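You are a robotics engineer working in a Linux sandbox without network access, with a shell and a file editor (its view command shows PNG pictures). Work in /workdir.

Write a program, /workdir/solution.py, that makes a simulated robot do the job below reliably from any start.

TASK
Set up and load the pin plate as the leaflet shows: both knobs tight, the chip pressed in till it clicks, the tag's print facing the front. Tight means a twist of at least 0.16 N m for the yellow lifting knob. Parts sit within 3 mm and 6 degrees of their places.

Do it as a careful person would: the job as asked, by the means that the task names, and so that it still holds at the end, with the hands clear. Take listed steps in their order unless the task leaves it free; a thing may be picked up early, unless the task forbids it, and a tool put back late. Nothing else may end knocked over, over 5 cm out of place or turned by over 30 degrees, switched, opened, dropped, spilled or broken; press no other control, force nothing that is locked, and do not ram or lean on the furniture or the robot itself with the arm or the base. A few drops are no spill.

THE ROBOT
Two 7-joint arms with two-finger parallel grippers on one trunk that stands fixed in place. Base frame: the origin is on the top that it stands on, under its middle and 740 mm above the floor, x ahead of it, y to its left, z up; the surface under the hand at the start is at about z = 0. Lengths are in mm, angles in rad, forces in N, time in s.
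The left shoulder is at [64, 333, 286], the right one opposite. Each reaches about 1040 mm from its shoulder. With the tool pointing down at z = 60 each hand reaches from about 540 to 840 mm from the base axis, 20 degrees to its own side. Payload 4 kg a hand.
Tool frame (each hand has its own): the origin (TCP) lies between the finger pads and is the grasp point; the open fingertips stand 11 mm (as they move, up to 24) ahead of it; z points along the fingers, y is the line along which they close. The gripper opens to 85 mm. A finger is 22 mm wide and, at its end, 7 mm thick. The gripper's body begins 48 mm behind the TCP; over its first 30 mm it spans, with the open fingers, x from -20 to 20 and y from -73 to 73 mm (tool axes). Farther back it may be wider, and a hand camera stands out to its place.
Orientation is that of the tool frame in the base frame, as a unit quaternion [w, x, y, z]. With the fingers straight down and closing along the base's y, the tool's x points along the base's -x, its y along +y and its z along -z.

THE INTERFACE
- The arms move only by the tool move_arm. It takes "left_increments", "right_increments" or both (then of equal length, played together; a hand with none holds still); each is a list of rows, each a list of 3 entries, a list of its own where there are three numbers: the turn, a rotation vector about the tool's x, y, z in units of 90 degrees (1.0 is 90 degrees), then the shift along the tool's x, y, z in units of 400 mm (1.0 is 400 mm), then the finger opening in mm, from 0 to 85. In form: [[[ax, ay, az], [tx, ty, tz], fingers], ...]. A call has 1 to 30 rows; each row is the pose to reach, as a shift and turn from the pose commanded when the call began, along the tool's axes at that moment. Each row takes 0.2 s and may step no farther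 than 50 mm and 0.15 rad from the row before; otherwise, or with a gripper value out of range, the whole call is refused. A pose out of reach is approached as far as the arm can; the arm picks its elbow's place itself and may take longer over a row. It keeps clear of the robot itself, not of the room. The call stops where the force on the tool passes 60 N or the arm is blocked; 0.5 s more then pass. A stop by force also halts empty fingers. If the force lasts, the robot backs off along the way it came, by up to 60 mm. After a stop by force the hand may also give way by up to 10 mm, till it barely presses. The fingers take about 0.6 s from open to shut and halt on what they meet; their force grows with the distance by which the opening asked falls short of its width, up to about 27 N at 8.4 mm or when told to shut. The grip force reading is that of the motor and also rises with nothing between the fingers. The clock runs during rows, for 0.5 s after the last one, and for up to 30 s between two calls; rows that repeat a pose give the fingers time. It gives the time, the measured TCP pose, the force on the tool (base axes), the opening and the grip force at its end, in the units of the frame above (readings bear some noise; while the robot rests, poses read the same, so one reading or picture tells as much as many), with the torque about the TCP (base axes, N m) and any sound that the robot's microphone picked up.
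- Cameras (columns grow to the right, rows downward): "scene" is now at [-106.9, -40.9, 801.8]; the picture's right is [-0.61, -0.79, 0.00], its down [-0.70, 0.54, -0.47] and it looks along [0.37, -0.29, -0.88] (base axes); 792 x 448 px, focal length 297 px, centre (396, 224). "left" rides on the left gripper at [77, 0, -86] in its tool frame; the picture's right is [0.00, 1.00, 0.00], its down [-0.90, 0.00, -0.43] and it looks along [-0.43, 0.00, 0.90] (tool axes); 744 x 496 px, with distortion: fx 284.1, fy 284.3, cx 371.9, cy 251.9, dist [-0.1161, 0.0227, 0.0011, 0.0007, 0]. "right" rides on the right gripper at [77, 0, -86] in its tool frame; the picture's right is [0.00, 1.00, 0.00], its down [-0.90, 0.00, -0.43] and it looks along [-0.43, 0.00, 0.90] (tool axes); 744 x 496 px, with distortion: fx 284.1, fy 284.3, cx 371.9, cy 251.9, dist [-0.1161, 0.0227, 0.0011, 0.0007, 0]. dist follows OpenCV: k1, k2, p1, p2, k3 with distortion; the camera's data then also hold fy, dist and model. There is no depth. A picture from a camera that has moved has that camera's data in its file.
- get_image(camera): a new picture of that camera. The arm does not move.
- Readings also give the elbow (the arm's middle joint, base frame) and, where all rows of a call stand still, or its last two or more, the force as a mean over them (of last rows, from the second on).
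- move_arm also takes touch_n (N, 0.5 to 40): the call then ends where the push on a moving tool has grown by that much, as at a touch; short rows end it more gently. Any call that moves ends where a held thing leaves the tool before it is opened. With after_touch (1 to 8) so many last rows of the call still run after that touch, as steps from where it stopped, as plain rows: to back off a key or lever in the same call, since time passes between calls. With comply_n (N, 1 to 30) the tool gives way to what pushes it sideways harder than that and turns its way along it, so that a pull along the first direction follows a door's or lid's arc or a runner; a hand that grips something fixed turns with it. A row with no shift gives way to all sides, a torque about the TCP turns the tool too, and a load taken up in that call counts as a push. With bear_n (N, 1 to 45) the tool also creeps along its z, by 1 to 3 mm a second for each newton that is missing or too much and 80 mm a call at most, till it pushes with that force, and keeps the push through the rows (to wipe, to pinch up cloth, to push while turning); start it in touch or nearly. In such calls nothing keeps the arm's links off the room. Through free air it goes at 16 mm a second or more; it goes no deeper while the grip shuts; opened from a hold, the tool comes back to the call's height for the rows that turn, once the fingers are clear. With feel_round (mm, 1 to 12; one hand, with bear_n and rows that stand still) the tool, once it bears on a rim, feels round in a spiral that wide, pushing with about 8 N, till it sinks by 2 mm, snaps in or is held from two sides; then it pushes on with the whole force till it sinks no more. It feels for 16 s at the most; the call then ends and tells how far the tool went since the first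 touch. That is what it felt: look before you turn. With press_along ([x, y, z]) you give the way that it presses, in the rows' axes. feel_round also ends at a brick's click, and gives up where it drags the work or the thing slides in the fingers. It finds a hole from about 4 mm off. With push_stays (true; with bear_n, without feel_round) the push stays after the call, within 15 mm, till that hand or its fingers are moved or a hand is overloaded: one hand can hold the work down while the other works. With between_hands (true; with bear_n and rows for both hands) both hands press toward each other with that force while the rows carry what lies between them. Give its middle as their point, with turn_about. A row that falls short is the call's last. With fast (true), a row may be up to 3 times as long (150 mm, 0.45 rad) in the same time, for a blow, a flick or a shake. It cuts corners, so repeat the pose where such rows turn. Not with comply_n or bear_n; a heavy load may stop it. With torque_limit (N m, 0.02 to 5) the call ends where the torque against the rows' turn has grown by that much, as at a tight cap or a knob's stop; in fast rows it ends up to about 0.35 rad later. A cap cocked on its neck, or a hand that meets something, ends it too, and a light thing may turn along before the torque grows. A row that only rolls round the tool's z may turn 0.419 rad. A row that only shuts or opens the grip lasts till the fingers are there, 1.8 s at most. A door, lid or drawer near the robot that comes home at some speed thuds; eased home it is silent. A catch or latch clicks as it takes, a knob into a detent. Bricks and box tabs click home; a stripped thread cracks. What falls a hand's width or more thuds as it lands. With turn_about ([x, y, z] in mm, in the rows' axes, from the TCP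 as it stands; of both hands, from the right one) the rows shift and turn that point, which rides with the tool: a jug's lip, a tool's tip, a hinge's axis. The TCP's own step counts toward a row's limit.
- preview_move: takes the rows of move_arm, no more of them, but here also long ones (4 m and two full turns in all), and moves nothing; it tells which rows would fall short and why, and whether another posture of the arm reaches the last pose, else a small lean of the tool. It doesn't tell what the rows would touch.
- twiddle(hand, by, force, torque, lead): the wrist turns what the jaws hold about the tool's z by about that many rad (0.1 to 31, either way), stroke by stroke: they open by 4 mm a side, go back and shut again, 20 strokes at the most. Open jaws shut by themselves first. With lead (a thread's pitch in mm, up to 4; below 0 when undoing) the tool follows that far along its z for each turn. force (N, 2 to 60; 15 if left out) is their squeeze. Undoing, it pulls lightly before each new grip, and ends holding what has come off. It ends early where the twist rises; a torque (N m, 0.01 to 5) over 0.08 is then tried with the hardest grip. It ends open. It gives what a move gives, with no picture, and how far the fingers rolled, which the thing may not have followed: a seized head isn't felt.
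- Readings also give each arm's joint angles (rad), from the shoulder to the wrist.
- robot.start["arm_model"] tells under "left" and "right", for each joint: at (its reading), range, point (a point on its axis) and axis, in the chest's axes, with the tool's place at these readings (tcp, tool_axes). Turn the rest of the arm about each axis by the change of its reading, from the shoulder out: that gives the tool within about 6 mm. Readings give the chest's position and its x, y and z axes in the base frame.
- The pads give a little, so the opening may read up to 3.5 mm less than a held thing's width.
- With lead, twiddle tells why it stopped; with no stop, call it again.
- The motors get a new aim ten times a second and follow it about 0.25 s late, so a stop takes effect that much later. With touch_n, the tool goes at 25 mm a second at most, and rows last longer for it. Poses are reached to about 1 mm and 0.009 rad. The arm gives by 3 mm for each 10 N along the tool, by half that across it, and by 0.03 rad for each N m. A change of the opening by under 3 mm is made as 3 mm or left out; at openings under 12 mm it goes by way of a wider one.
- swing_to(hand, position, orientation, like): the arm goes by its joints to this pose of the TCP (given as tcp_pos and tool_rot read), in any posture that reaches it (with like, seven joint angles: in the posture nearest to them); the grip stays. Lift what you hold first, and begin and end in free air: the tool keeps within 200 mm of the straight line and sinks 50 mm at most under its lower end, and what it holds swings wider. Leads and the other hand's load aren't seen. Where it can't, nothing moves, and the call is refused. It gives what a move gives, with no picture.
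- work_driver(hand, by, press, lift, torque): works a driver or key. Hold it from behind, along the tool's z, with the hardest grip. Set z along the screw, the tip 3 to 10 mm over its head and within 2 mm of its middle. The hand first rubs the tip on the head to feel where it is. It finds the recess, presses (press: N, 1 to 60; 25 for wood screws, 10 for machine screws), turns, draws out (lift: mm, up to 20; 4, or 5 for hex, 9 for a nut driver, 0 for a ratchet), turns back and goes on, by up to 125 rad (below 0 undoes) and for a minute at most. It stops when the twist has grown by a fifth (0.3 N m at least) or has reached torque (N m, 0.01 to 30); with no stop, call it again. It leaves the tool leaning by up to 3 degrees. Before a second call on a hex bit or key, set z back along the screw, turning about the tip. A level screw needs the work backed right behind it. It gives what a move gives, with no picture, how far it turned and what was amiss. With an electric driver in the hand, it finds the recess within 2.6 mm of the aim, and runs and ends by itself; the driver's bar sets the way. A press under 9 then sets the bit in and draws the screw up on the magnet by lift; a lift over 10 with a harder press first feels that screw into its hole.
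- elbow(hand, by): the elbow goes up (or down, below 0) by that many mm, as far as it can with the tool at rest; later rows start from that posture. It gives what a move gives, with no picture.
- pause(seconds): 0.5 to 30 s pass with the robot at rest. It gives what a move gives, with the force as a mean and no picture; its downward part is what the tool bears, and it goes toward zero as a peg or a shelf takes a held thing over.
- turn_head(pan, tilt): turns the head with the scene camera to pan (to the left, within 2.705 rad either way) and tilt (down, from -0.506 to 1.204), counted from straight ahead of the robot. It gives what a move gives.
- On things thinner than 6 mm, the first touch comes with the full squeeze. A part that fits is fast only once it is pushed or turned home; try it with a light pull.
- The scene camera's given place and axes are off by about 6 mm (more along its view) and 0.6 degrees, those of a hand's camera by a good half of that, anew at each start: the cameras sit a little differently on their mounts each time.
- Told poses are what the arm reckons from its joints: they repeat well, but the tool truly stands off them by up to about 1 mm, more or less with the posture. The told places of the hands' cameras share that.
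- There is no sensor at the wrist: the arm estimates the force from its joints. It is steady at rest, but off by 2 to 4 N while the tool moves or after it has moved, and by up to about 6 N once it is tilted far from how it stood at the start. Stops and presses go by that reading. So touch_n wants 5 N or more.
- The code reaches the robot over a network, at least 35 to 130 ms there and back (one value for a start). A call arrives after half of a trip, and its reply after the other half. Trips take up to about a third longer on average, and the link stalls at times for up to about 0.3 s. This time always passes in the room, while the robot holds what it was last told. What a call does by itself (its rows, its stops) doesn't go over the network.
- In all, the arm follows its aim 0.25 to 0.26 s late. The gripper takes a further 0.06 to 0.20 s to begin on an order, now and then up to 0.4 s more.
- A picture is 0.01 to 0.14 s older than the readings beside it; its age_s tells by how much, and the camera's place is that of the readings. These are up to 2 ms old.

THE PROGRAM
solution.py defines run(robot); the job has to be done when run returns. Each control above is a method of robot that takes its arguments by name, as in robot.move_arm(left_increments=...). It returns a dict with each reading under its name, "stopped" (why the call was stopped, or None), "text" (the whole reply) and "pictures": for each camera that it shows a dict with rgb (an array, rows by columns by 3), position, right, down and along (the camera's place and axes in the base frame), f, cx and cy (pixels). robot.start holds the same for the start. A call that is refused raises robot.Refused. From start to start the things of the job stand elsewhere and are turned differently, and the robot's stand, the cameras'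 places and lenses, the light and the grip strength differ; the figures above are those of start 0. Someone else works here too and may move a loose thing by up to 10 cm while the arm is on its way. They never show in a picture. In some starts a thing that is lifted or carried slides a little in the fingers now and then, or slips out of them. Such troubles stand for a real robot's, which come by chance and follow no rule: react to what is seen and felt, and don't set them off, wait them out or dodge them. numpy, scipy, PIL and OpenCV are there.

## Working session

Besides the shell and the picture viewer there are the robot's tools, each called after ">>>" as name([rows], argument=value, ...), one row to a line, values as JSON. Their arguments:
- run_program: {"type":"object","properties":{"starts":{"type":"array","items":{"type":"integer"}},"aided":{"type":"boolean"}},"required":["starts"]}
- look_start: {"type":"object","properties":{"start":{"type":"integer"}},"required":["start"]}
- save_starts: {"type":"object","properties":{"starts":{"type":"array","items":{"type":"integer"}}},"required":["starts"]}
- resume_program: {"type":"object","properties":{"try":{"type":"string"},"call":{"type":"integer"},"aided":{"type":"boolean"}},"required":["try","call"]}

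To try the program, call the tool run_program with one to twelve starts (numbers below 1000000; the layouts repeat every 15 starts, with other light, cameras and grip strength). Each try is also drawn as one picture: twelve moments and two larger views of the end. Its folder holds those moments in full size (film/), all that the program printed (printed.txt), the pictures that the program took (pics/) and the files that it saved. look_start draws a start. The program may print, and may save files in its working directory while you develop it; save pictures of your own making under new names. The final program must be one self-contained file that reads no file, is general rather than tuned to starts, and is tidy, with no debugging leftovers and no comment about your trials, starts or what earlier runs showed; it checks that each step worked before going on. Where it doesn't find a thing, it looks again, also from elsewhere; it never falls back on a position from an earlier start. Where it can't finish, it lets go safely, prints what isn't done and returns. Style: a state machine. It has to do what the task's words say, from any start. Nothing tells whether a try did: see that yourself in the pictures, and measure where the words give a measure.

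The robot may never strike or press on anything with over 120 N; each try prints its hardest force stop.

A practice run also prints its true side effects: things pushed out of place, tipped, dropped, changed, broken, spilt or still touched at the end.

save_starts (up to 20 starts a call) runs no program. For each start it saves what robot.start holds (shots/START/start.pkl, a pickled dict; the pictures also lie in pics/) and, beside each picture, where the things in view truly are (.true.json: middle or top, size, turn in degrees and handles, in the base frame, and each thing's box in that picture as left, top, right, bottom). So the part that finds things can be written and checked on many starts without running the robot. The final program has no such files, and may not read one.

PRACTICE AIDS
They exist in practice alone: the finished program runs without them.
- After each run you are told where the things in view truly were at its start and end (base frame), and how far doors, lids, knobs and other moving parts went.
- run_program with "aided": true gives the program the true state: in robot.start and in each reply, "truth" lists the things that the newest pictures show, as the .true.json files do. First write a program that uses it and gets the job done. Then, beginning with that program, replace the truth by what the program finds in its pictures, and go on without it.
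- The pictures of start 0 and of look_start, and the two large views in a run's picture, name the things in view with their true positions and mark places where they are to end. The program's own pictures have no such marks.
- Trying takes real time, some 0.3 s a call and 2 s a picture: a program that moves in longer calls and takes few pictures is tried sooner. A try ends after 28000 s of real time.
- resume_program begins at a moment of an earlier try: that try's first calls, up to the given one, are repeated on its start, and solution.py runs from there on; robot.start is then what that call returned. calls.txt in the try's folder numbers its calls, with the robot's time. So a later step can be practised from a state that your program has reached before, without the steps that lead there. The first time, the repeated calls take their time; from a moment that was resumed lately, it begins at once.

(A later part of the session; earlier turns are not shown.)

```bash
cd /workdir && ls -la src dev && wc -l src/*.py && cat src/00_head.py src/05_job.py
```

```text
dev:
total 13248
drwxr-xr-x 2 agent agent     4096 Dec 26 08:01 .
drwxr-xr-x 8 agent agent     4096 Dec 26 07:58 ..
-rw-r--r-- 1 agent agent 13291222 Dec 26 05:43 ba.pkl
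-rw-r--r-- 1 agent agent     2840 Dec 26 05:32 base.py
-rwxr-xr-x 1 agent agent      192 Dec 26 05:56 build.sh
-rw-r--r-- 1 agent agent     3759 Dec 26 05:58 cal.pkl
-rw-r--r-- 1 agent agent     1605 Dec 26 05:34 cam.py
-rw-r--r-- 1 agent agent     1132 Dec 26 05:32 e1.py
-rw-r--r-- 1 agent agent     1759 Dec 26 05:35 e2.py
-rw-r--r-- 1 agent agent     1034 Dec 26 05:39 e3.py
-rw-r--r-- 1 agent agent     1100 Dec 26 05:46 e4.py
-rw-r--r-- 1 agent agent     2148 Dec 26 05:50 e5.py
-rw-r--r-- 1 agent agent     1134 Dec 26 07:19 fake.py
-rw-r--r-- 1 agent agent     1452 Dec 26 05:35 kin0.py
-rwxr-xr-x 1 agent agent      209 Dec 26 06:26 lg.sh
-rw-r--r-- 1 agent agent      900 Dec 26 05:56 lib.py
-rw-r--r-- 1 agent agent      917 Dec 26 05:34 mont.py
-rw-r--r-- 1 agent agent      667 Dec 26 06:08 sh.py
-rw-r--r-- 1 agent agent      746 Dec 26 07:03 slib.py
-rw-r--r-- 1 agent agent     1049 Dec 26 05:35 t1.py
-rw-r--r-- 1 agent agent      826 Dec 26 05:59 t10.py
-rw-r--r-- 1 agent agent      440 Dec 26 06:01 t11.py
-rw-r--r-- 1 agent agent      917 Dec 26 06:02 t12.py
-rw-r--r-- 1 agent agent      643 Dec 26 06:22 t13.py
-rw-r--r-- 1 agent agent     1092 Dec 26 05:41 t2.py
-rw-r--r-- 1 agent agent      559 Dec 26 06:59 t20.py
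-rw-r--r-- 1 agent agent     1089 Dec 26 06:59 t21.py
-rw-r--r-- 1 agent agent      336 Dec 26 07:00 t22.py
-rw-r--r-- 1 agent agent     1558 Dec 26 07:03 t23.py
-rw-r--r-- 1 agent agent      834 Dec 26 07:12 t24.py
-rw-r--r-- 1 agent agent     1976 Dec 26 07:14 t25.py
-rw-r--r-- 1 agent agent     1791 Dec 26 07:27 t26.py
-rw-r--r-- 1 agent agent     1273 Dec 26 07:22 t27.py
-rw-r--r-- 1 agent agent     1094 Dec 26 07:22 t28.py
-rw-r--r-- 1 agent agent     1143 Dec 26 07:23 t29.py
-rw-r--r-- 1 agent agent     1331 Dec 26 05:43 t3.py
-rw-r--r-- 1 agent agent      833 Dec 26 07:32 t30.py
-rw-r--r-- 1 agent agent      941 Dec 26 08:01 t31.py
-rw-r--r-- 1 agent agent     3581 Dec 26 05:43 t4.py
-rw-r--r-- 1 agent agent     1416 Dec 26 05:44 t5.py
-rw-r--r-- 1 agent agent     1688 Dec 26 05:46 t6.py
-rw-r--r-- 1 agent agent      536 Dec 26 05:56 t7.py
-rw-r--r-- 1 agent agent     1045 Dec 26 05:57 t8.py
-rw-r--r-- 1 agent agent      566 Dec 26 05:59 t9.py
-rw-r--r-- 1 agent agent     5766 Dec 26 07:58 trace.py
-rw-r--r-- 1 agent agent    46960 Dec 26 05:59 truth.pkl
-rw-r--r-- 1 agent agent      324 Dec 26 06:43 v1.py
-rw-r--r-- 1 agent agent      454 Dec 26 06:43 v2.py
-rw-r--r-- 1 agent agent      337 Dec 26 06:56 v3.py
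-rw-r--r-- 1 agent agent     1998 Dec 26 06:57 v4.py
-rw-r--r-- 1 agent agent     1117 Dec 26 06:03 x1.py
-rw-r--r-- 1 agent agent     2285 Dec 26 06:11 x2.py
-rw-r--r-- 1 agent agent     1620 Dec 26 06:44 x3.py
-rw-r--r-- 1 agent agent     1845 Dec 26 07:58 x4.py
-rw-r--r-- 1 agent agent     4676 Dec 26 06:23 xlib.py

src:
total 112
drwxr-xr-x 2 agent agent  4096 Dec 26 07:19 .
drwxr-xr-x 8 agent agent  4096 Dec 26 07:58 ..
-rw-r--r-- 1 agent agent  1897 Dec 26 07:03 00_head.py
-rw-r--r-- 1 agent agent  6436 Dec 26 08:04 05_job.py
-rw-r--r-- 1 agent agent  6944 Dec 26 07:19 10_arm.py
-rw-r--r-- 1 agent agent  6001 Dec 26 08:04 20_plan.py
-rw-r--r-- 1 agent agent  2333 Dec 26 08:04 25_grasp.py
-rw-r--r-- 1 agent agent  5408 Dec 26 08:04 30_hand.py
-rw-r--r-- 1 agent agent  4518 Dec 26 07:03 40_view.py
-rw-r--r-- 1 agent agent  4618 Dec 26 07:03 42_plate.py
-rw-r--r-- 1 agent agent  8848 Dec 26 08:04 44_parts.py
-rw-r--r-- 1 agent agent  3165 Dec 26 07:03 46_bench.py
-rw-r--r-- 1 agent agent 14082 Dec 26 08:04 50_cell.py
-rw-r--r-- 1 agent agent 14637 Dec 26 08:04 60_job.py
   72 src/00_head.py
  173 src/05_job.py
  150 src/10_arm.py
  110 src/20_plan.py
   49 src/25_grasp.py
  129 src/30_hand.py
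   88 src/40_view.py
  101 src/42_plate.py
  166 src/44_parts.py
   65 src/46_bench.py
  275 src/50_cell.py
  324 src/60_job.py
 1702 total
"""Sets up and loads the pin plate as the leaflet shows.

Order of work: twelve pins; tag, chip and both knobs; four billets.
Units are mm, rad, N and s, in the base frame unless a name says otherwise.
"""
import itertools
from dataclasses import dataclass, field
from functools import cached_property

import cv2
import numpy as np
from scipy.ndimage import label, map_coordinates
from scipy.optimize import least_squares
from scipy.spatial.transform import Rotation

SIDES = ("right", "left")
UP = np.array([0.0, 0.0, 1.0])


class Setback(Exception):
    """A step did not work out; the state machine looks again and retries."""


# ---------------------------------------------------------------- geometry

def vec(*values):
    return np.array(values, float)


def norm(v):
    return np.linalg.norm(v, axis=-1)


def unit(v):
    return v / np.maximum(norm(v), 1e-9)[..., None]


def wrap(angle):
    return (angle + np.pi) % (2 * np.pi) - np.pi


def turn(rotvec):
    return Rotation.from_rotvec(rotvec).as_matrix()


def turn_of(matrix):
    return Rotation.from_matrix(matrix).as_rotvec()


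def about(axis, angle):
    """Rotation matrices about the y (1) or z (2) axis, for an array of angles."""
    angle = np.asarray(angle, float)
    i, j = (axis + 1) % 3, (axis + 2) % 3
    m = np.zeros(angle.shape + (3, 3))
    m[..., axis, axis] = 1
    m[..., i, i] = m[..., j, j] = np.cos(angle)
    m[..., j, i] = np.sin(angle)
    m[..., i, j] = -np.sin(angle)
    return m


def level(angle):
    """The level unit vector with this compass angle."""
    return np.stack([np.cos(angle), np.sin(angle), np.zeros_like(angle)], -1)


def tool_axes(heading, lean):
    """A tool with level jaws. Its camera stands out toward `heading`, and its
    fingers point that way by `lean` from straight down."""
    return about(2, heading) @ about(1, -np.asarray(lean)) @ np.diag([1.0, -1.0, -1.0])


# ------------------------------------------------- the job, from the leaflet

@dataclass(frozen=True)
class Kind:
    """A kind of part. Its profile lists (height, radius) from foot to head; the tag's radius
    is half its thickness. The fingers take it between the two heights of `body`."""
    name: str
    profile: tuple
    body: tuple

    @property
    def radius(self):
        return max(radius for _, radius in self.profile)

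    @property
    def length(self):
        return self.profile[-1][0]


PIN = Kind("pin", ((0, 4.0), (12, 4.0), (12, 6.0), (36, 6.0), (42, 3.0)), (12, 36))
TAG = Kind("tag", ((0, 1.5), (48, 1.5)), (0, 48))
CHIP = Kind("chip", ((0, 12.0), (20, 12.0)), (0, 20))
KNOB = Kind("knob", ((0, 8.0), (8, 8.0), (8, 14.6), (30, 14.6)), (8, 30))
BRASS = Kind("brass billet", ((0, 16.0), (60, 16.0)), (0, 60))
ALUMINIUM = Kind("aluminium billet", ((0, 22.0), (60, 22.0)), (0, 60))
BILLETS = (BRASS, ALUMINIUM)

PIN_SHANK = 12.0
TAG_WIDTH = 50.0

WORK_AREA = vec(-150, -960), vec(430, 200)

# The plate's frame has its origin under the plate's middle and x toward the word FRONT.
PLATE_HALF, PLATE_TOP = vec(95, 160), 20.0
RACK_HALF, RACK_TOP = vec(75, 34), 16.0
RACKS = (vec(30, -260), vec(30, 260))
RACK_HOLES = [rack + vec(x, y) for rack in RACKS for x in (-16, 20, 56) for y in (-18, 18)]
RACK_SLOT, RACK_SLOT_FLOOR = vec(-30, -260), 3.0
HOLE_RADIUS = 4.2
STUDS, STUD_TOP = (vec(0, -130), vec(0, 130)), 28.0
POCKET, POCKET_FLOOR = vec(66, 128), 12.5
SLOT, SLOT_FLOOR = vec(-68, -122), 7.0
NESTS = ((vec(-46, 52), BRASS), (vec(-46, -52), ALUMINIUM), (vec(46, 52), ALUMINIUM), (vec(46, -52), BRASS))


def nest_holes(middle, billet):
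    """The three holes whose pins hold this kind of billet."""
    first = np.pi if billet is BRASS else 0.0
    reach = billet.radius + PIN.radius + 0.7
    return [middle + reach * level(first + k * 2 * np.pi / 3)[:2] for k in range(3)]


PLATE_HOLES = np.array([(*hole, PLATE_TOP) for middle, _ in NESTS for kind in BILLETS for hole in nest_holes(middle, kind)])


@dataclass
class Plate:
    """Where the plate is, with the racks that are bolted down beside it."""
    origin: np.ndarray
    yaw: float

    def at(self, local, z):
        local = np.asarray(local, float)
        flat = local @ about(2, self.yaw)[:2, :2].T
        return self.origin + np.concatenate([flat, np.broadcast_to(z, local.shape[:-1])[..., None]], -1)

    def local(self, point):
        return (np.asarray(point)[..., :2] - self.origin[:2]) @ about(2, self.yaw)[:2, :2]

    def floor(self, point):
        """The height of whatever fixed surface is under a point."""
        local = self.local(point)
        z = np.where((np.abs(local) < PLATE_HALF).all(-1), PLATE_TOP, 0.0)
        for rack in RACKS:
            z = np.where((np.abs(local - rack) < RACK_HALF).all(-1), RACK_TOP, z)
        return z + self.origin[2]


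@dataclass(eq=False)
class Part:
    """A part: the middle of its foot, and its axes. Its z runs from foot to head; a tag's x is out of its print."""
    kind: Kind
    foot: np.ndarray
    frame: np.ndarray = field(default_factory=lambda: np.eye(3))

    @property
    def axis(self):
        return self.frame[:, 2]

    @property
    def middle(self):
        return self.foot + self.axis * self.kind.length / 2

    @property
    def head(self):
        return self.foot + self.axis * self.kind.length

    @property
    def upright(self):
        return self.axis[2] > 0.9

    @property
    def on_end(self):
        return abs(self.axis[2]) > 0.9

    def moved(self, shift, spin=np.zeros(3)):
        """The part shifted, and turned about its middle."""
        frame = turn(spin) @ self.frame
        return Part(self.kind, self.middle + shift - frame[:, 2] * self.kind.length / 2, frame)

    def contains(self, points, margin=0.0):
        x, y, z = np.moveaxis((points - self.foot) @ self.frame, -1, 0)
        radius = np.interp(z, *zip(*self.kind.profile)) + margin
        within = (np.abs(x) < radius) & (np.abs(y) < TAG_WIDTH / 2 + margin) if self.kind is TAG else np.hypot(x, y) < radius
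        return within & (z > -margin) & (z < self.kind.length + margin)

    def balls(self):
        """Balls (x, y, z, radius) that cover it."""
        kind = self.kind
        across, radius = ((-20, -10, 0, 10, 20), 7.0) if kind is TAG else ((0,), 1.15 * kind.radius)
        heights = np.linspace(0.55 * radius, kind.length - 0.55 * radius, int(kind.length / radius) + 1)
        return np.array([(*(self.foot + self.frame @ vec(0, y, z)), radius) for y in across for z in heights])

    def block(self, obstacles):
        kind = self.kind
        if kind is TAG:
            obstacles.box(self.middle, (2, TAG_WIDTH / 2, kind.length / 2), self.frame)
        elif self.on_end:
            obstacles.post(self.middle, kind.radius, self.middle[2] + kind.length / 2)
        else:
            obstacles.box(self.middle, (kind.radius, kind.radius, kind.length / 2), self.frame)


@dataclass(eq=False)
class Goal:
    """A place for a part. The fingertips stay above `ground` there. A part that has yet to be
    pressed or screwed home stands `proud` of its place. Step 0 is only a halt on the way."""
    step: int
    place: Part
    ground: float
    proud: float = 0.0
    part: Part = None
    done: bool = False

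    @property
    def entry(self):
        return self.place.moved(self.proud * UP)

    @property
    def screwed(self):
        return self.place.kind is KNOB and self.step > 0


def standing(kind, plate, local, z):
    return Part(kind, plate.at(local, z), about(2, plate.yaw))


def leaflet_goals(plate):
    top, pin_foot = plate.origin[2] + PLATE_TOP, PLATE_TOP - PIN_SHANK
    goals = [Goal(1, standing(PIN, plate, hole, pin_foot), top) for nest in NESTS for hole in nest_holes(*nest)]
    goals += [Goal(2, standing(TAG, plate, SLOT, SLOT_FLOOR), top)]
    goals += [Goal(2, standing(CHIP, plate, POCKET, POCKET_FLOOR), top, 6.0)]
    goals += [Goal(2, standing(KNOB, plate, stud, PLATE_TOP), top + 8, STUD_TOP - PLATE_TOP) for stud in STUDS]
    goals += [Goal(3, standing(kind, plate, middle, PLATE_TOP), top - PIN_SHANK + PIN.length) for middle, kind in NESTS]
    return goals


def rack_places(plate):
    top = plate.origin[2] + RACK_TOP
    places = [Goal(0, standing(PIN, plate, hole, RACK_TOP - PIN_SHANK), top) for hole in RACK_HOLES]
    return places + [Goal(0, standing(TAG, plate, RACK_SLOT, RACK_SLOT_FLOOR), top)]
```

```bash
cd /workdir && cat src/10_arm.py src/20_plan.py
```

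```text
# -------------------------------------------------------------- kinematics

class Arm:
    """Forward and inverse kinematics of one arm, for arrays of postures."""

    AXES = (2, 1, 2, 1, 2, 1, 2)
    FLANGE = np.diag([-1.0, -1.0, 1.0])

    def __init__(self, start, side):
        model = start["arm_model"][side]
        points = np.array(model["point"] + [model["tcp"]], float)
        axes = unit(np.array(model["axis"], float))
        for i, angle in enumerate(model["at"]):
            back = turn(-axes[i] * angle)
            points[i + 1:] = (points[i + 1:] - points[i]) @ back.T + points[i]
            axes[i + 1:] = axes[i + 1:] @ back.T
        points += start["chest position"]
        self.sign = np.round(axes[:, 1] + axes[:, 2])
        self.limits = np.array(model["range"], float)
        self.root = points[0]
        self.links = np.diff(points, axis=0)
        self.shoulder = vec(*points[0, :2], points[1, 2])
        self.upper, self.fore, self.hand = np.diff(points[[1, 3, 5, 7], 2])

    def forward(self, q):
        """The seven joints' places and the TCP (..., 8, 3), and the tool's axes."""
        angles = np.asarray(q) * self.sign
        frame = np.eye(3)
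        points = [np.broadcast_to(self.root, angles.shape[:-1] + (3,))]
        for i, axis in enumerate(self.AXES):
            frame = frame @ about(axis, angles[..., i])
            points.append(points[-1] + frame @ self.links[i])
        return np.stack(points, -2), frame @ self.FLANGE

    @staticmethod
    def _zyz(m, flip):
        return (np.arctan2(flip * m[..., 1, 2], flip * m[..., 0, 2]),
                flip * np.arccos(np.clip(m[..., 2, 2], -1, 1)),
                np.arctan2(flip * m[..., 2, 1], -flip * m[..., 2, 0]))

    def inverse(self, pos, axes, style):
        """Postures for tool poses, and whether each reaches its pose. A style
        is (swivel of the elbow, sign of joint 2, sign of joint 6)."""
        swivel, shoulder_flip, wrist_flip = np.moveaxis(np.asarray(style), -1, 0)
        wrist = pos - self.hand * axes[..., 2]
        aim = wrist
        for _ in range(3):
            ahead, span = unit(aim - self.shoulder), norm(aim - self.shoulder)
            cosine = (span ** 2 - self.upper ** 2 - self.fore ** 2) / (2 * self.upper * self.fore)
            bend = np.arccos(np.clip(cosine, -1, 1))
            rise = np.arctan2(self.fore * np.sin(bend), self.upper + self.fore * np.cos(bend))
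            across = unit(np.cross(UP, ahead))
            over = np.cross(ahead, across)
            c, s = np.cos(swivel)[..., None], np.sin(swivel)[..., None]
            y = c * across - s * over
            z = np.cos(rise)[..., None] * ahead + np.sin(rise)[..., None] * (c * over + s * across)
            upper = np.stack([np.cross(y, z), y, z], -1)
            rest = np.swapaxes(upper @ about(1, bend), -1, -2) @ axes @ self.FLANGE
            q = np.stack(self._zyz(upper, shoulder_flip) + (bend,) + self._zyz(rest, wrist_flip), -1)
            q = q * self.sign
            miss = pos - self.forward(q)[0][..., 7, :]
            aim = aim + miss
        return q, norm(miss) < 2.0

    def rolled(self, q, angle):
        """Postures with the tool rolled about its own z."""
        return q + np.eye(7)[6] * self.sign[6] * angle

    def slack(self, q):
        """How far each joint is from its nearer end."""
        return np.minimum(q - self.limits[:, 0], self.limits[:, 1] - q)

    def balls(self, q):
        """Balls that cover the moving links: (..., n, 3) middles, and their radii."""
        p = self.forward(q)[0]
        spans = ((1, 3, (0.3, 0.45, 0.6, 0.75, 0.9, 1.0), 56), (3, 5, (0.2, 0.4, 0.6, 0.8, 1.0), 50),
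                 (5, 6, (0.25, 0.5, 0.75), 42))
        middles = [p[..., a, :] * (1 - t) + p[..., b, :] * t for a, b, ts, _ in spans for t in ts]
        return np.stack(middles, -2), np.array([r for _, _, ts, r in spans for _ in ts], float)


def fingertip(opening):
    """How far the fingertips stand ahead of the TCP at an opening."""
    link = 57.0
    return 24.0 - link + np.sqrt(link ** 2 - max(opening / 2 - 6.0, 0.0) ** 2)


def hand_balls(opening):
    """Balls (x, y, z, radius) that cover the gripper and its cameras, in the tool frame."""
    tip, half = fingertip(opening), opening / 2
    knee = vec(53 + 0.12 * opening, -68 - 0.28 * opening)
    balls = []
    for s in (-1, 1):
        balls += [(x, s * (half + 3.5), tip - back, 3.9) for x in (-7.7, 7.7) for back in (3.3, 12, 21, 30)]
        balls += [(0, s * (half + 8), tip - back, 6.5) for back in (12, 23, 34)]
        for x in (-9, 9):
            balls += [(x, s * (half + out), tip - 46, 10) for out in (8, 22)]
            for t in (0.5, 1.0):
                y, z = vec(half + 24, tip - 50) * (1 - t) + knee * t
                balls.append((x, s * y, z, 12))
        balls += [(0, s * 12, -68, 20), (0, s * 22, -92, 23), (83, s * 8, -103, 22), (62, s * 26, -160, 25)]
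    balls += [(0, 0, z, 39) for z in (-132, -165)] + [(55, 0, -120, 14)]
    return np.array(balls, float)


def carry(balls, pos, axes):
    """The middles of tool-frame balls at tool poses: (..., n, 3)."""
    return pos[..., None, :] + balls[:, :3] @ np.swapaxes(axes, -1, -2)


class Obstacles:
    """Upright cylinders, boxes and capsules that the arm has to stay out of."""

    def __init__(self):
        self.posts, self.boxes, self.capsules = [], [], []

    def post(self, place, radius, top):
        self.posts.append((place[0], place[1], radius, top))

    def box(self, middle, half, axes):
        self.boxes.append((np.asarray(middle, float), np.asarray(half, float), axes))

    def capsule(self, a, b, radius):
        self.capsules.append((np.asarray(a, float), np.asarray(b, float), radius))

    def gap(self, middles, radii):
        """The least distance from each set of balls (..., n, 3) to anything."""
        gap = np.full(middles.shape[:-1], 1e3)
        if self.posts:
            posts = np.array(self.posts)
            low = middles[..., 2] - radii < posts[:, 3].max() + 30
            p = middles[low][:, None, :]
            out = np.hypot(p[..., 0] - posts[:, 0], p[..., 1] - posts[:, 1]) - posts[:, 2]
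            over = p[..., 2] - posts[:, 3]
            d = np.hypot(np.maximum(out, 0), np.maximum(over, 0)) + np.minimum(np.maximum(out, over), 0)
            gap[low] = np.minimum(gap[low], d.min(-1))
        for middle, half, axes in self.boxes:
            out = np.abs((middles - middle) @ axes) - half
            gap = np.minimum(gap, norm(np.maximum(out, 0)) + np.minimum(out.max(-1), 0))
        for a, b, radius in self.capsules:
            gap = np.minimum(gap, segment_gap(middles, a, b) - radius)
        return (gap - radii).min(-1)


def segment_gap(points, a, b):
    """Distance from points to the segment a-b."""
    t = np.clip(((points - a) * (b - a)).sum(-1) / np.maximum(((b - a) ** 2).sum(-1), 1e-9), 0, 1)
    return norm(points - a - t[..., None] * (b - a))


# ---------------------------------------------------------------- planning

# The robot keeps its hands this far from each arm's column, and reckons with a bulge at the back of the wrist.
COLUMN_RADIUS = 61.0
LINK_RADIUS = 60.0
WRIST_BULGE = np.array([(-47.0, 0, -145, 20)])
# Close to the right arm's base there is work that needs the elbow fully bent.
LEAST_SLACK = vec(0.04, 0.04, 0.04, 0.0, 0.04, 0.04, 0.04)
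STYLES = np.array([(swivel, s2, s6) for swivel in np.radians([-50, -32, -16, 0, 16, 32, 50])
                   for s2 in (1, -1) for s6 in (1, -1)])


class Planner:
    """Chooses postures and clear joint paths for one arm, in a given state of the room."""

    def __init__(self, arm, columns, fixtures, things, travel_height):
        self.arm, self.columns, self.fixtures, self.things, self.travel_height = arm, columns, fixtures, things, travel_height
        self.random = np.random.default_rng(0)

    def hand_gap(self, pos, axes, balls):
        bulging = np.r_[balls, WRIST_BULGE]
        return np.minimum(self.things.gap(carry(balls, pos, axes), balls[:, 3]),
                          self.columns.gap(carry(bulging, pos, axes), bulging[:, 3]))

    def link_gap(self, q):
        middles, radii = self.arm.balls(q)
        joints, axes = self.arm.forward(q)
        gap = np.minimum(self.things.gap(middles, radii), self.fixtures.gap(middles, radii))
        gap = np.minimum(gap, self.columns.gap(middles[..., 7:, :], radii[7:]))
        rough = np.array([(0, 0, -20, 45), (0, 45, -75, 30), (0, -45, -75, 30), (83, 0, -103, 26), (62, 0, -160, 45)])
        own = segment_gap(carry(rough, joints[..., 7, :], axes), joints[..., 1:2, :], joints[..., 3:4, :])
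        return np.minimum(gap, (own - rough[:, 3] - LINK_RADIUS).min(-1))

    def postures(self, pos, axes, balls, rise=0.0, roll=0.0):
        """Ways to hold the tool at any of the poses given, to `roll` it there, and to lift it straight
        up by `rise`. Gives each way's cost, the index of its pose, and its posture at the top."""
        heights = np.linspace(0, rise, 3 if rise else 1)
        gaps = [self.hand_gap(pos + h * UP, axes, balls) for h in np.linspace(0, rise, 6 if rise else 1)]
        gaps += [self.hand_gap(pos, axes @ about(2, angle), balls) - 5 for angle in np.linspace(0, roll, 13 if roll else 0)]
        gap = np.min(gaps, 0)
        free = (gap > 0.5) & (self.fixtures.gap(carry(balls, pos, axes), balls[:, 3]) > 0.3)
        pose, style = (grid.ravel() for grid in np.meshgrid(np.flatnonzero(free), np.arange(len(STYLES))))
        cost = 0.12 * np.maximum(12 - gap[pose], 0) + 0.5 * np.abs(STYLES[style, 0]) + 0.2 * (STYLES[style, 2] < 0)
        q = below = np.zeros((0, 7))
        for h in heights:
            if not len(pose):
                return cost, pose, q[:0]
            q, good = self.arm.inverse(pos[pose] + h * UP, axes[pose], STYLES[style])
            slack = np.minimum(self.arm.slack(q), self.arm.slack(self.arm.rolled(q, roll)))
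            good &= (slack > LEAST_SLACK).all(-1) & (q[:, 3] > 0.25) & (np.abs(q[:, 2]) < 1.9) & (np.abs(q[:, 5]) > 0.12)
            if h:
                good &= np.abs(q - below).max(-1) < 0.7
            pose, style, cost, q, slack = pose[good], style[good], cost[good], q[good], slack[good]
            links = self.link_gap(q)
            strain = (np.interp(slack, (0, 0.05, 0.3), (4, 0.75, 0)).sum(-1) + 3 * np.maximum(0.45 - np.abs(q[:, 5]), 0)
                      + 2 * np.maximum(0.7 - q[:, 3], 0) + 0.03 * np.maximum(30 - links, 0))
            good = links > 3
            pose, style, cost, q = pose[good], style[good], (cost + strain / len(heights))[good], q[good]
            below = q
        return cost, pose, q

    def _room(self, q, balls):
        joints, axes = self.arm.forward(q)
        pos = joints[..., 7, :]
        height = (carry(balls, pos, axes)[..., 2] - balls[:, 3]).min(-1)
        return np.stack([self.hand_gap(pos, axes, balls), self.link_gap(q), height - self.travel_height + 12], -1)

    def path(self, start, goal, balls):
        """Postures to pass through, so that each straight joint move between them is clear."""
        ends = self._room(np.array([start, goal]), balls)

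        def clear(a, b):
            q = np.linspace(a, b, int(np.abs(b - a).max() / 0.06) + 3)
            need = np.full((len(q), 3), 12.0)
            for end, room in zip((start, goal), ends):
                away = np.abs(q - end).max(-1)[:, None]
                need = np.minimum(need, room - 2 + 25 * away)
            return (self._room(q, balls) >= need).all()

        if clear(start, goal):
            return [goal]
        low, high = self.arm.limits[:, 0] + 0.1, self.arm.limits[:, 1] - 0.1
        spread = vec(1, 0.7, 0.7, 0.9, 0.8, 0.8, 0.6)
        from_start, to_goal = [], []
        for width in (0.15, 0.3, 0.5, 0.8):
            share = self.random.uniform(0, 1, (150, 1))
            vias = start + share * (goal - start) + self.random.normal(0, width, (150, 7)) * spread
            vias = np.clip(vias, low, high)
            vias = vias[(self._room(vias, balls) > 25).all(-1)]
            detour = norm(vias - start) + norm(vias - goal)
            drawn_in = [vec(end[0], 0.15, 0, 1.6, 0, 1.4, end[6]) for end in (start, goal)]
            for via in [*vias[np.argsort(detour)][:25], *drawn_in]:
                leaves, arrives = clear(start, via), clear(via, goal)
                if leaves and arrives:
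                    return [via, goal]
                from_start += [via] * int(leaves)
                to_goal += [via] * int(arrives)
            pairs = sorted(itertools.product(from_start, to_goal),
                           key=lambda p: norm(p[0] - start) + norm(p[1] - p[0]) + norm(goal - p[1]))
            for first, second in pairs[:20]:
                if clear(first, second):
                    return [first, second, goal]
        return None


def travel_cost(a, b):
    change = np.abs(a - b)
    return 0.35 * change.max(-1) + 0.08 * change.sum(-1)
```

```bash
cd /workdir && cat src/25_grasp.py src/30_hand.py
```

```text
# ------------------------------------------------------------------ grasps

PAD_HALF_WIDTH, PAD_LENGTH = 11.0, 37.0
HEADINGS = np.radians(np.arange(0, 360, 15))


@dataclass
class Grasp:
    """A part as it sits in the jaws (in the tool frame), the width that they take
    it by, and how much nearer to the fingertips that is than the firmest hold."""
    part: Part
    width: float
    shy: float = 0.0

    def poses(self, part):
        """The tool poses, with level jaws and from above, that hold it where `part` is."""
        spins = np.zeros(1) if part.kind is TAG else HEADINGS
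        axes = part.frame @ about(2, spins) @ self.part.frame.T
        axes = axes[(np.abs(axes[:, 2, 1]) < 0.2) & (axes[:, 2, 2] < -0.45)]
        return part.foot - axes @ self.part.foot, axes


def make_grasps(kind, lean, heading, stands):
    """The firmest hold that would have the tool at this lean and heading over an upright part, and
    some shallower ones. In each of the `stands` (part, ground) the fingertips stay above the ground."""
    frame = tool_axes(heading, lean).T
    width = TAG_WIDTH if kind is TAG and abs(frame[1, 1]) > 0.5 else 2 * kind.radius
    tip = fingertip(width)

    def firmness(feet):
        line = feet[:, None, :] + np.arange(kind.body[0], kind.body[1] + 0.5)[:, None] * frame[:, 2]
        inside = np.minimum(PAD_HALF_WIDTH - np.abs(line[..., 0]), PAD_LENGTH / 2 - np.abs(line[..., 2] - tip + PAD_LENGTH / 2))
        hold = np.clip(inside + 0.5, 0, 3.5).sum(-1) + 0.1 * np.maximum(inside, 0).sum(-1) + 0.01 * line[..., 2].mean(-1)
        return hold * (line[..., 2].min(-1) >= -25)

    feet = np.stack(np.meshgrid(np.arange(-60, 60.5), [0.0], np.arange(-40, 85.5)), -1).reshape(-1, 3)
    for part, ground in stands:
        _, axes = Grasp(Part(kind, np.zeros(3), frame), width).poses(part)
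        if not len(axes):
            return []
        corners = vec((-PAD_HALF_WIDTH, 0, tip), (PAD_HALF_WIDTH, 0, tip)) - feet[:, None, :]
        feet = feet[(corners @ axes[0, 2]).min(-1) + part.foot[2] >= ground + (2.9 if part.on_end else 1.2)]
    if not len(feet):
        return []
    firmest = feet[firmness(feet).argmax()]
    return [Grasp(Part(kind, firmest + shy * UP, frame), width, shy)
            for shy in (0.0, 5.0, 10.0) if firmness(firmest[None] + shy * UP)[0] >= 12 + 3 * shy]


# ------------------------------------------------------------------ motion

class Hand:
    """One arm of the robot, moved by absolute tool poses."""

    def __init__(self, robot, readings, side):
        self.robot, self.readings, self.side = robot, readings, side
        self.arm = Arm(robot.start, side)
        self.asked = min(self.opening, 85.0)
        self.aim = self.pos, self.axes
        self.heard = ""

    def _read(self, name):
        return self.readings[f"{self.side}_{name}"]

    @property
    def pos(self):
        return np.array(self._read("tcp_pos"), float)

    @property
    def axes(self):
        return Rotation.from_quat(np.roll(self._read("tool_rot"), -1)).as_matrix()

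    @property
    def joints(self):
        return np.array(self._read("joint angles"), float)

    @property
    def force(self):
        return np.array(self._read("contact_force"), float)

    @property
    def opening(self):
        return float(self._read("opening"))

    @property
    def twist(self):
        """The torque against turning clockwise, seen from above."""
        return float(self._read("ft_torque")[2])

    def call(self, control, **arguments):
        try:
            reply = getattr(self.robot, control)(**arguments)
        except self.robot.Refused as refusal:
            raise Setback(f"{control} was refused: {refusal}") from refusal
        self.readings.update(reply)
        self.heard += str(reply.get("heard", ""))
        return reply

    def rows(self, poses):
        pos, axes = self.aim
        return [[(turn_of(axes.T @ a) / (np.pi / 2)).tolist(), (axes.T @ (p - pos) / 400).tolist(), self.asked]
                for p, a in poses]

    def follow(self, poses, **options):
        """Passes through tool poses, one row each. Rows count from the pose last
        commanded, so `aim` has to keep step with that."""
        start = self.aim[0]
        reply = self.call("move_arm", **{f"{self.side}_increments": self.rows(poses)}, **options)
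        self.aim = poses[-1]
        if "row's line" in (reply["stopped"] or ""):
            way = unit(poses[-1][0] - start)
            self.aim = start + way * (way @ (self.pos - start)), poses[-1][1]
        elif reply["stopped"] or "bear_n" in options or "out of reach" in reply["text"]:
            self.aim = self.pos, self.axes
        return reply

    def line(self, pos=None, axes=None, step=30.0):
        """Poses on a straight way from the present aim; what is left out stays as it is."""
        start, frame = self.aim
        shift = np.zeros(3) if pos is None else pos - start
        spin = np.zeros(3) if axes is None else turn_of(axes @ frame.T)
        count = int(min(max(norm(shift) / step, norm(spin) / 0.12) + 1, 28))
        return [(start + share * shift, turn(share * spin) @ frame) for share in np.arange(1, count + 1) / count]

    def move(self, pos=None, axes=None, step=30.0):
        self._expect_no_stop(self.follow(self.line(pos, axes, step)))

    def touch(self, pos, axes=None, force=8.0):
        """Goes gently toward a pose. True if it met something on the way."""
        reply = self.follow(self.line(pos, axes, 4.0), touch_n=force)
        if "row's line" in (reply["stopped"] or ""):
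            return True
        self._expect_no_stop(reply)
        return False

    def bear_down(self, force, rows, **options):
        """Presses straight down for some rows. Gives why the call stopped, if it did."""
        down = (self.aim[1].T @ -UP).tolist()
        return self.follow([self.aim] * rows, bear_n=force, press_along=down, **options)["stopped"]

    def rolling(self, angle, sink=0.0):
        """Poses that roll an upright tool clockwise as seen from above, and lower it by `sink`."""
        pos, axes = self.aim
        shares = np.linspace(0, 1, int(abs(angle) / 0.4) + 2)[1:]
        return [(pos - share * sink * UP, axes @ about(2, share * angle)) for share in shares]

    def roll(self, angle, sink=0.0):
        self._expect_no_stop(self.follow(self.rolling(angle, sink)))

    def can_roll(self, angle):
        reply = self.robot.preview_move(**{f"{self.side}_increments": self.rows(self.rolling(angle))})
        return "every row is in reach" in reply["text"]

    def grip(self, opening):
        self.asked = float(np.clip(opening, 0, 85))
        self.follow([self.aim] * 2)

    def _expect_no_stop(self, reply):
        if reply["stopped"] or "out of reach" in reply["text"]:
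            raise Setback(f"the {self.side} arm fell short: {reply['stopped'] or 'out of reach'}")

    def swing(self, q):
        joints, axes = self.arm.forward(q)
        reply = self.call("swing_to", hand=self.side, position=joints[7].tolist(), like=q.tolist(),
                          orientation=np.roll(Rotation.from_matrix(axes).as_quat(), 1).tolist())
        self.aim = joints[7], axes
        if reply["stopped"] or norm(self.pos - joints[7]) > 3:
            self.aim = self.pos, self.axes
        if reply["stopped"] or norm(self.pos - joints[7]) > 15:
            raise Setback(f"the {self.side} arm did not arrive: {reply['stopped']}")

    def capsules(self, q):
        """The arm in a posture, as an obstacle for the other one."""
        p, axes = self.arm.forward(q)
        camera = p[7] + axes @ vec(70, 0, -130)
        return [(p[1], p[3], LINK_RADIUS), (p[3], p[5], LINK_RADIUS), (p[5], p[6], 65), (p[6], p[7], 90), (camera, camera, 65)]
```

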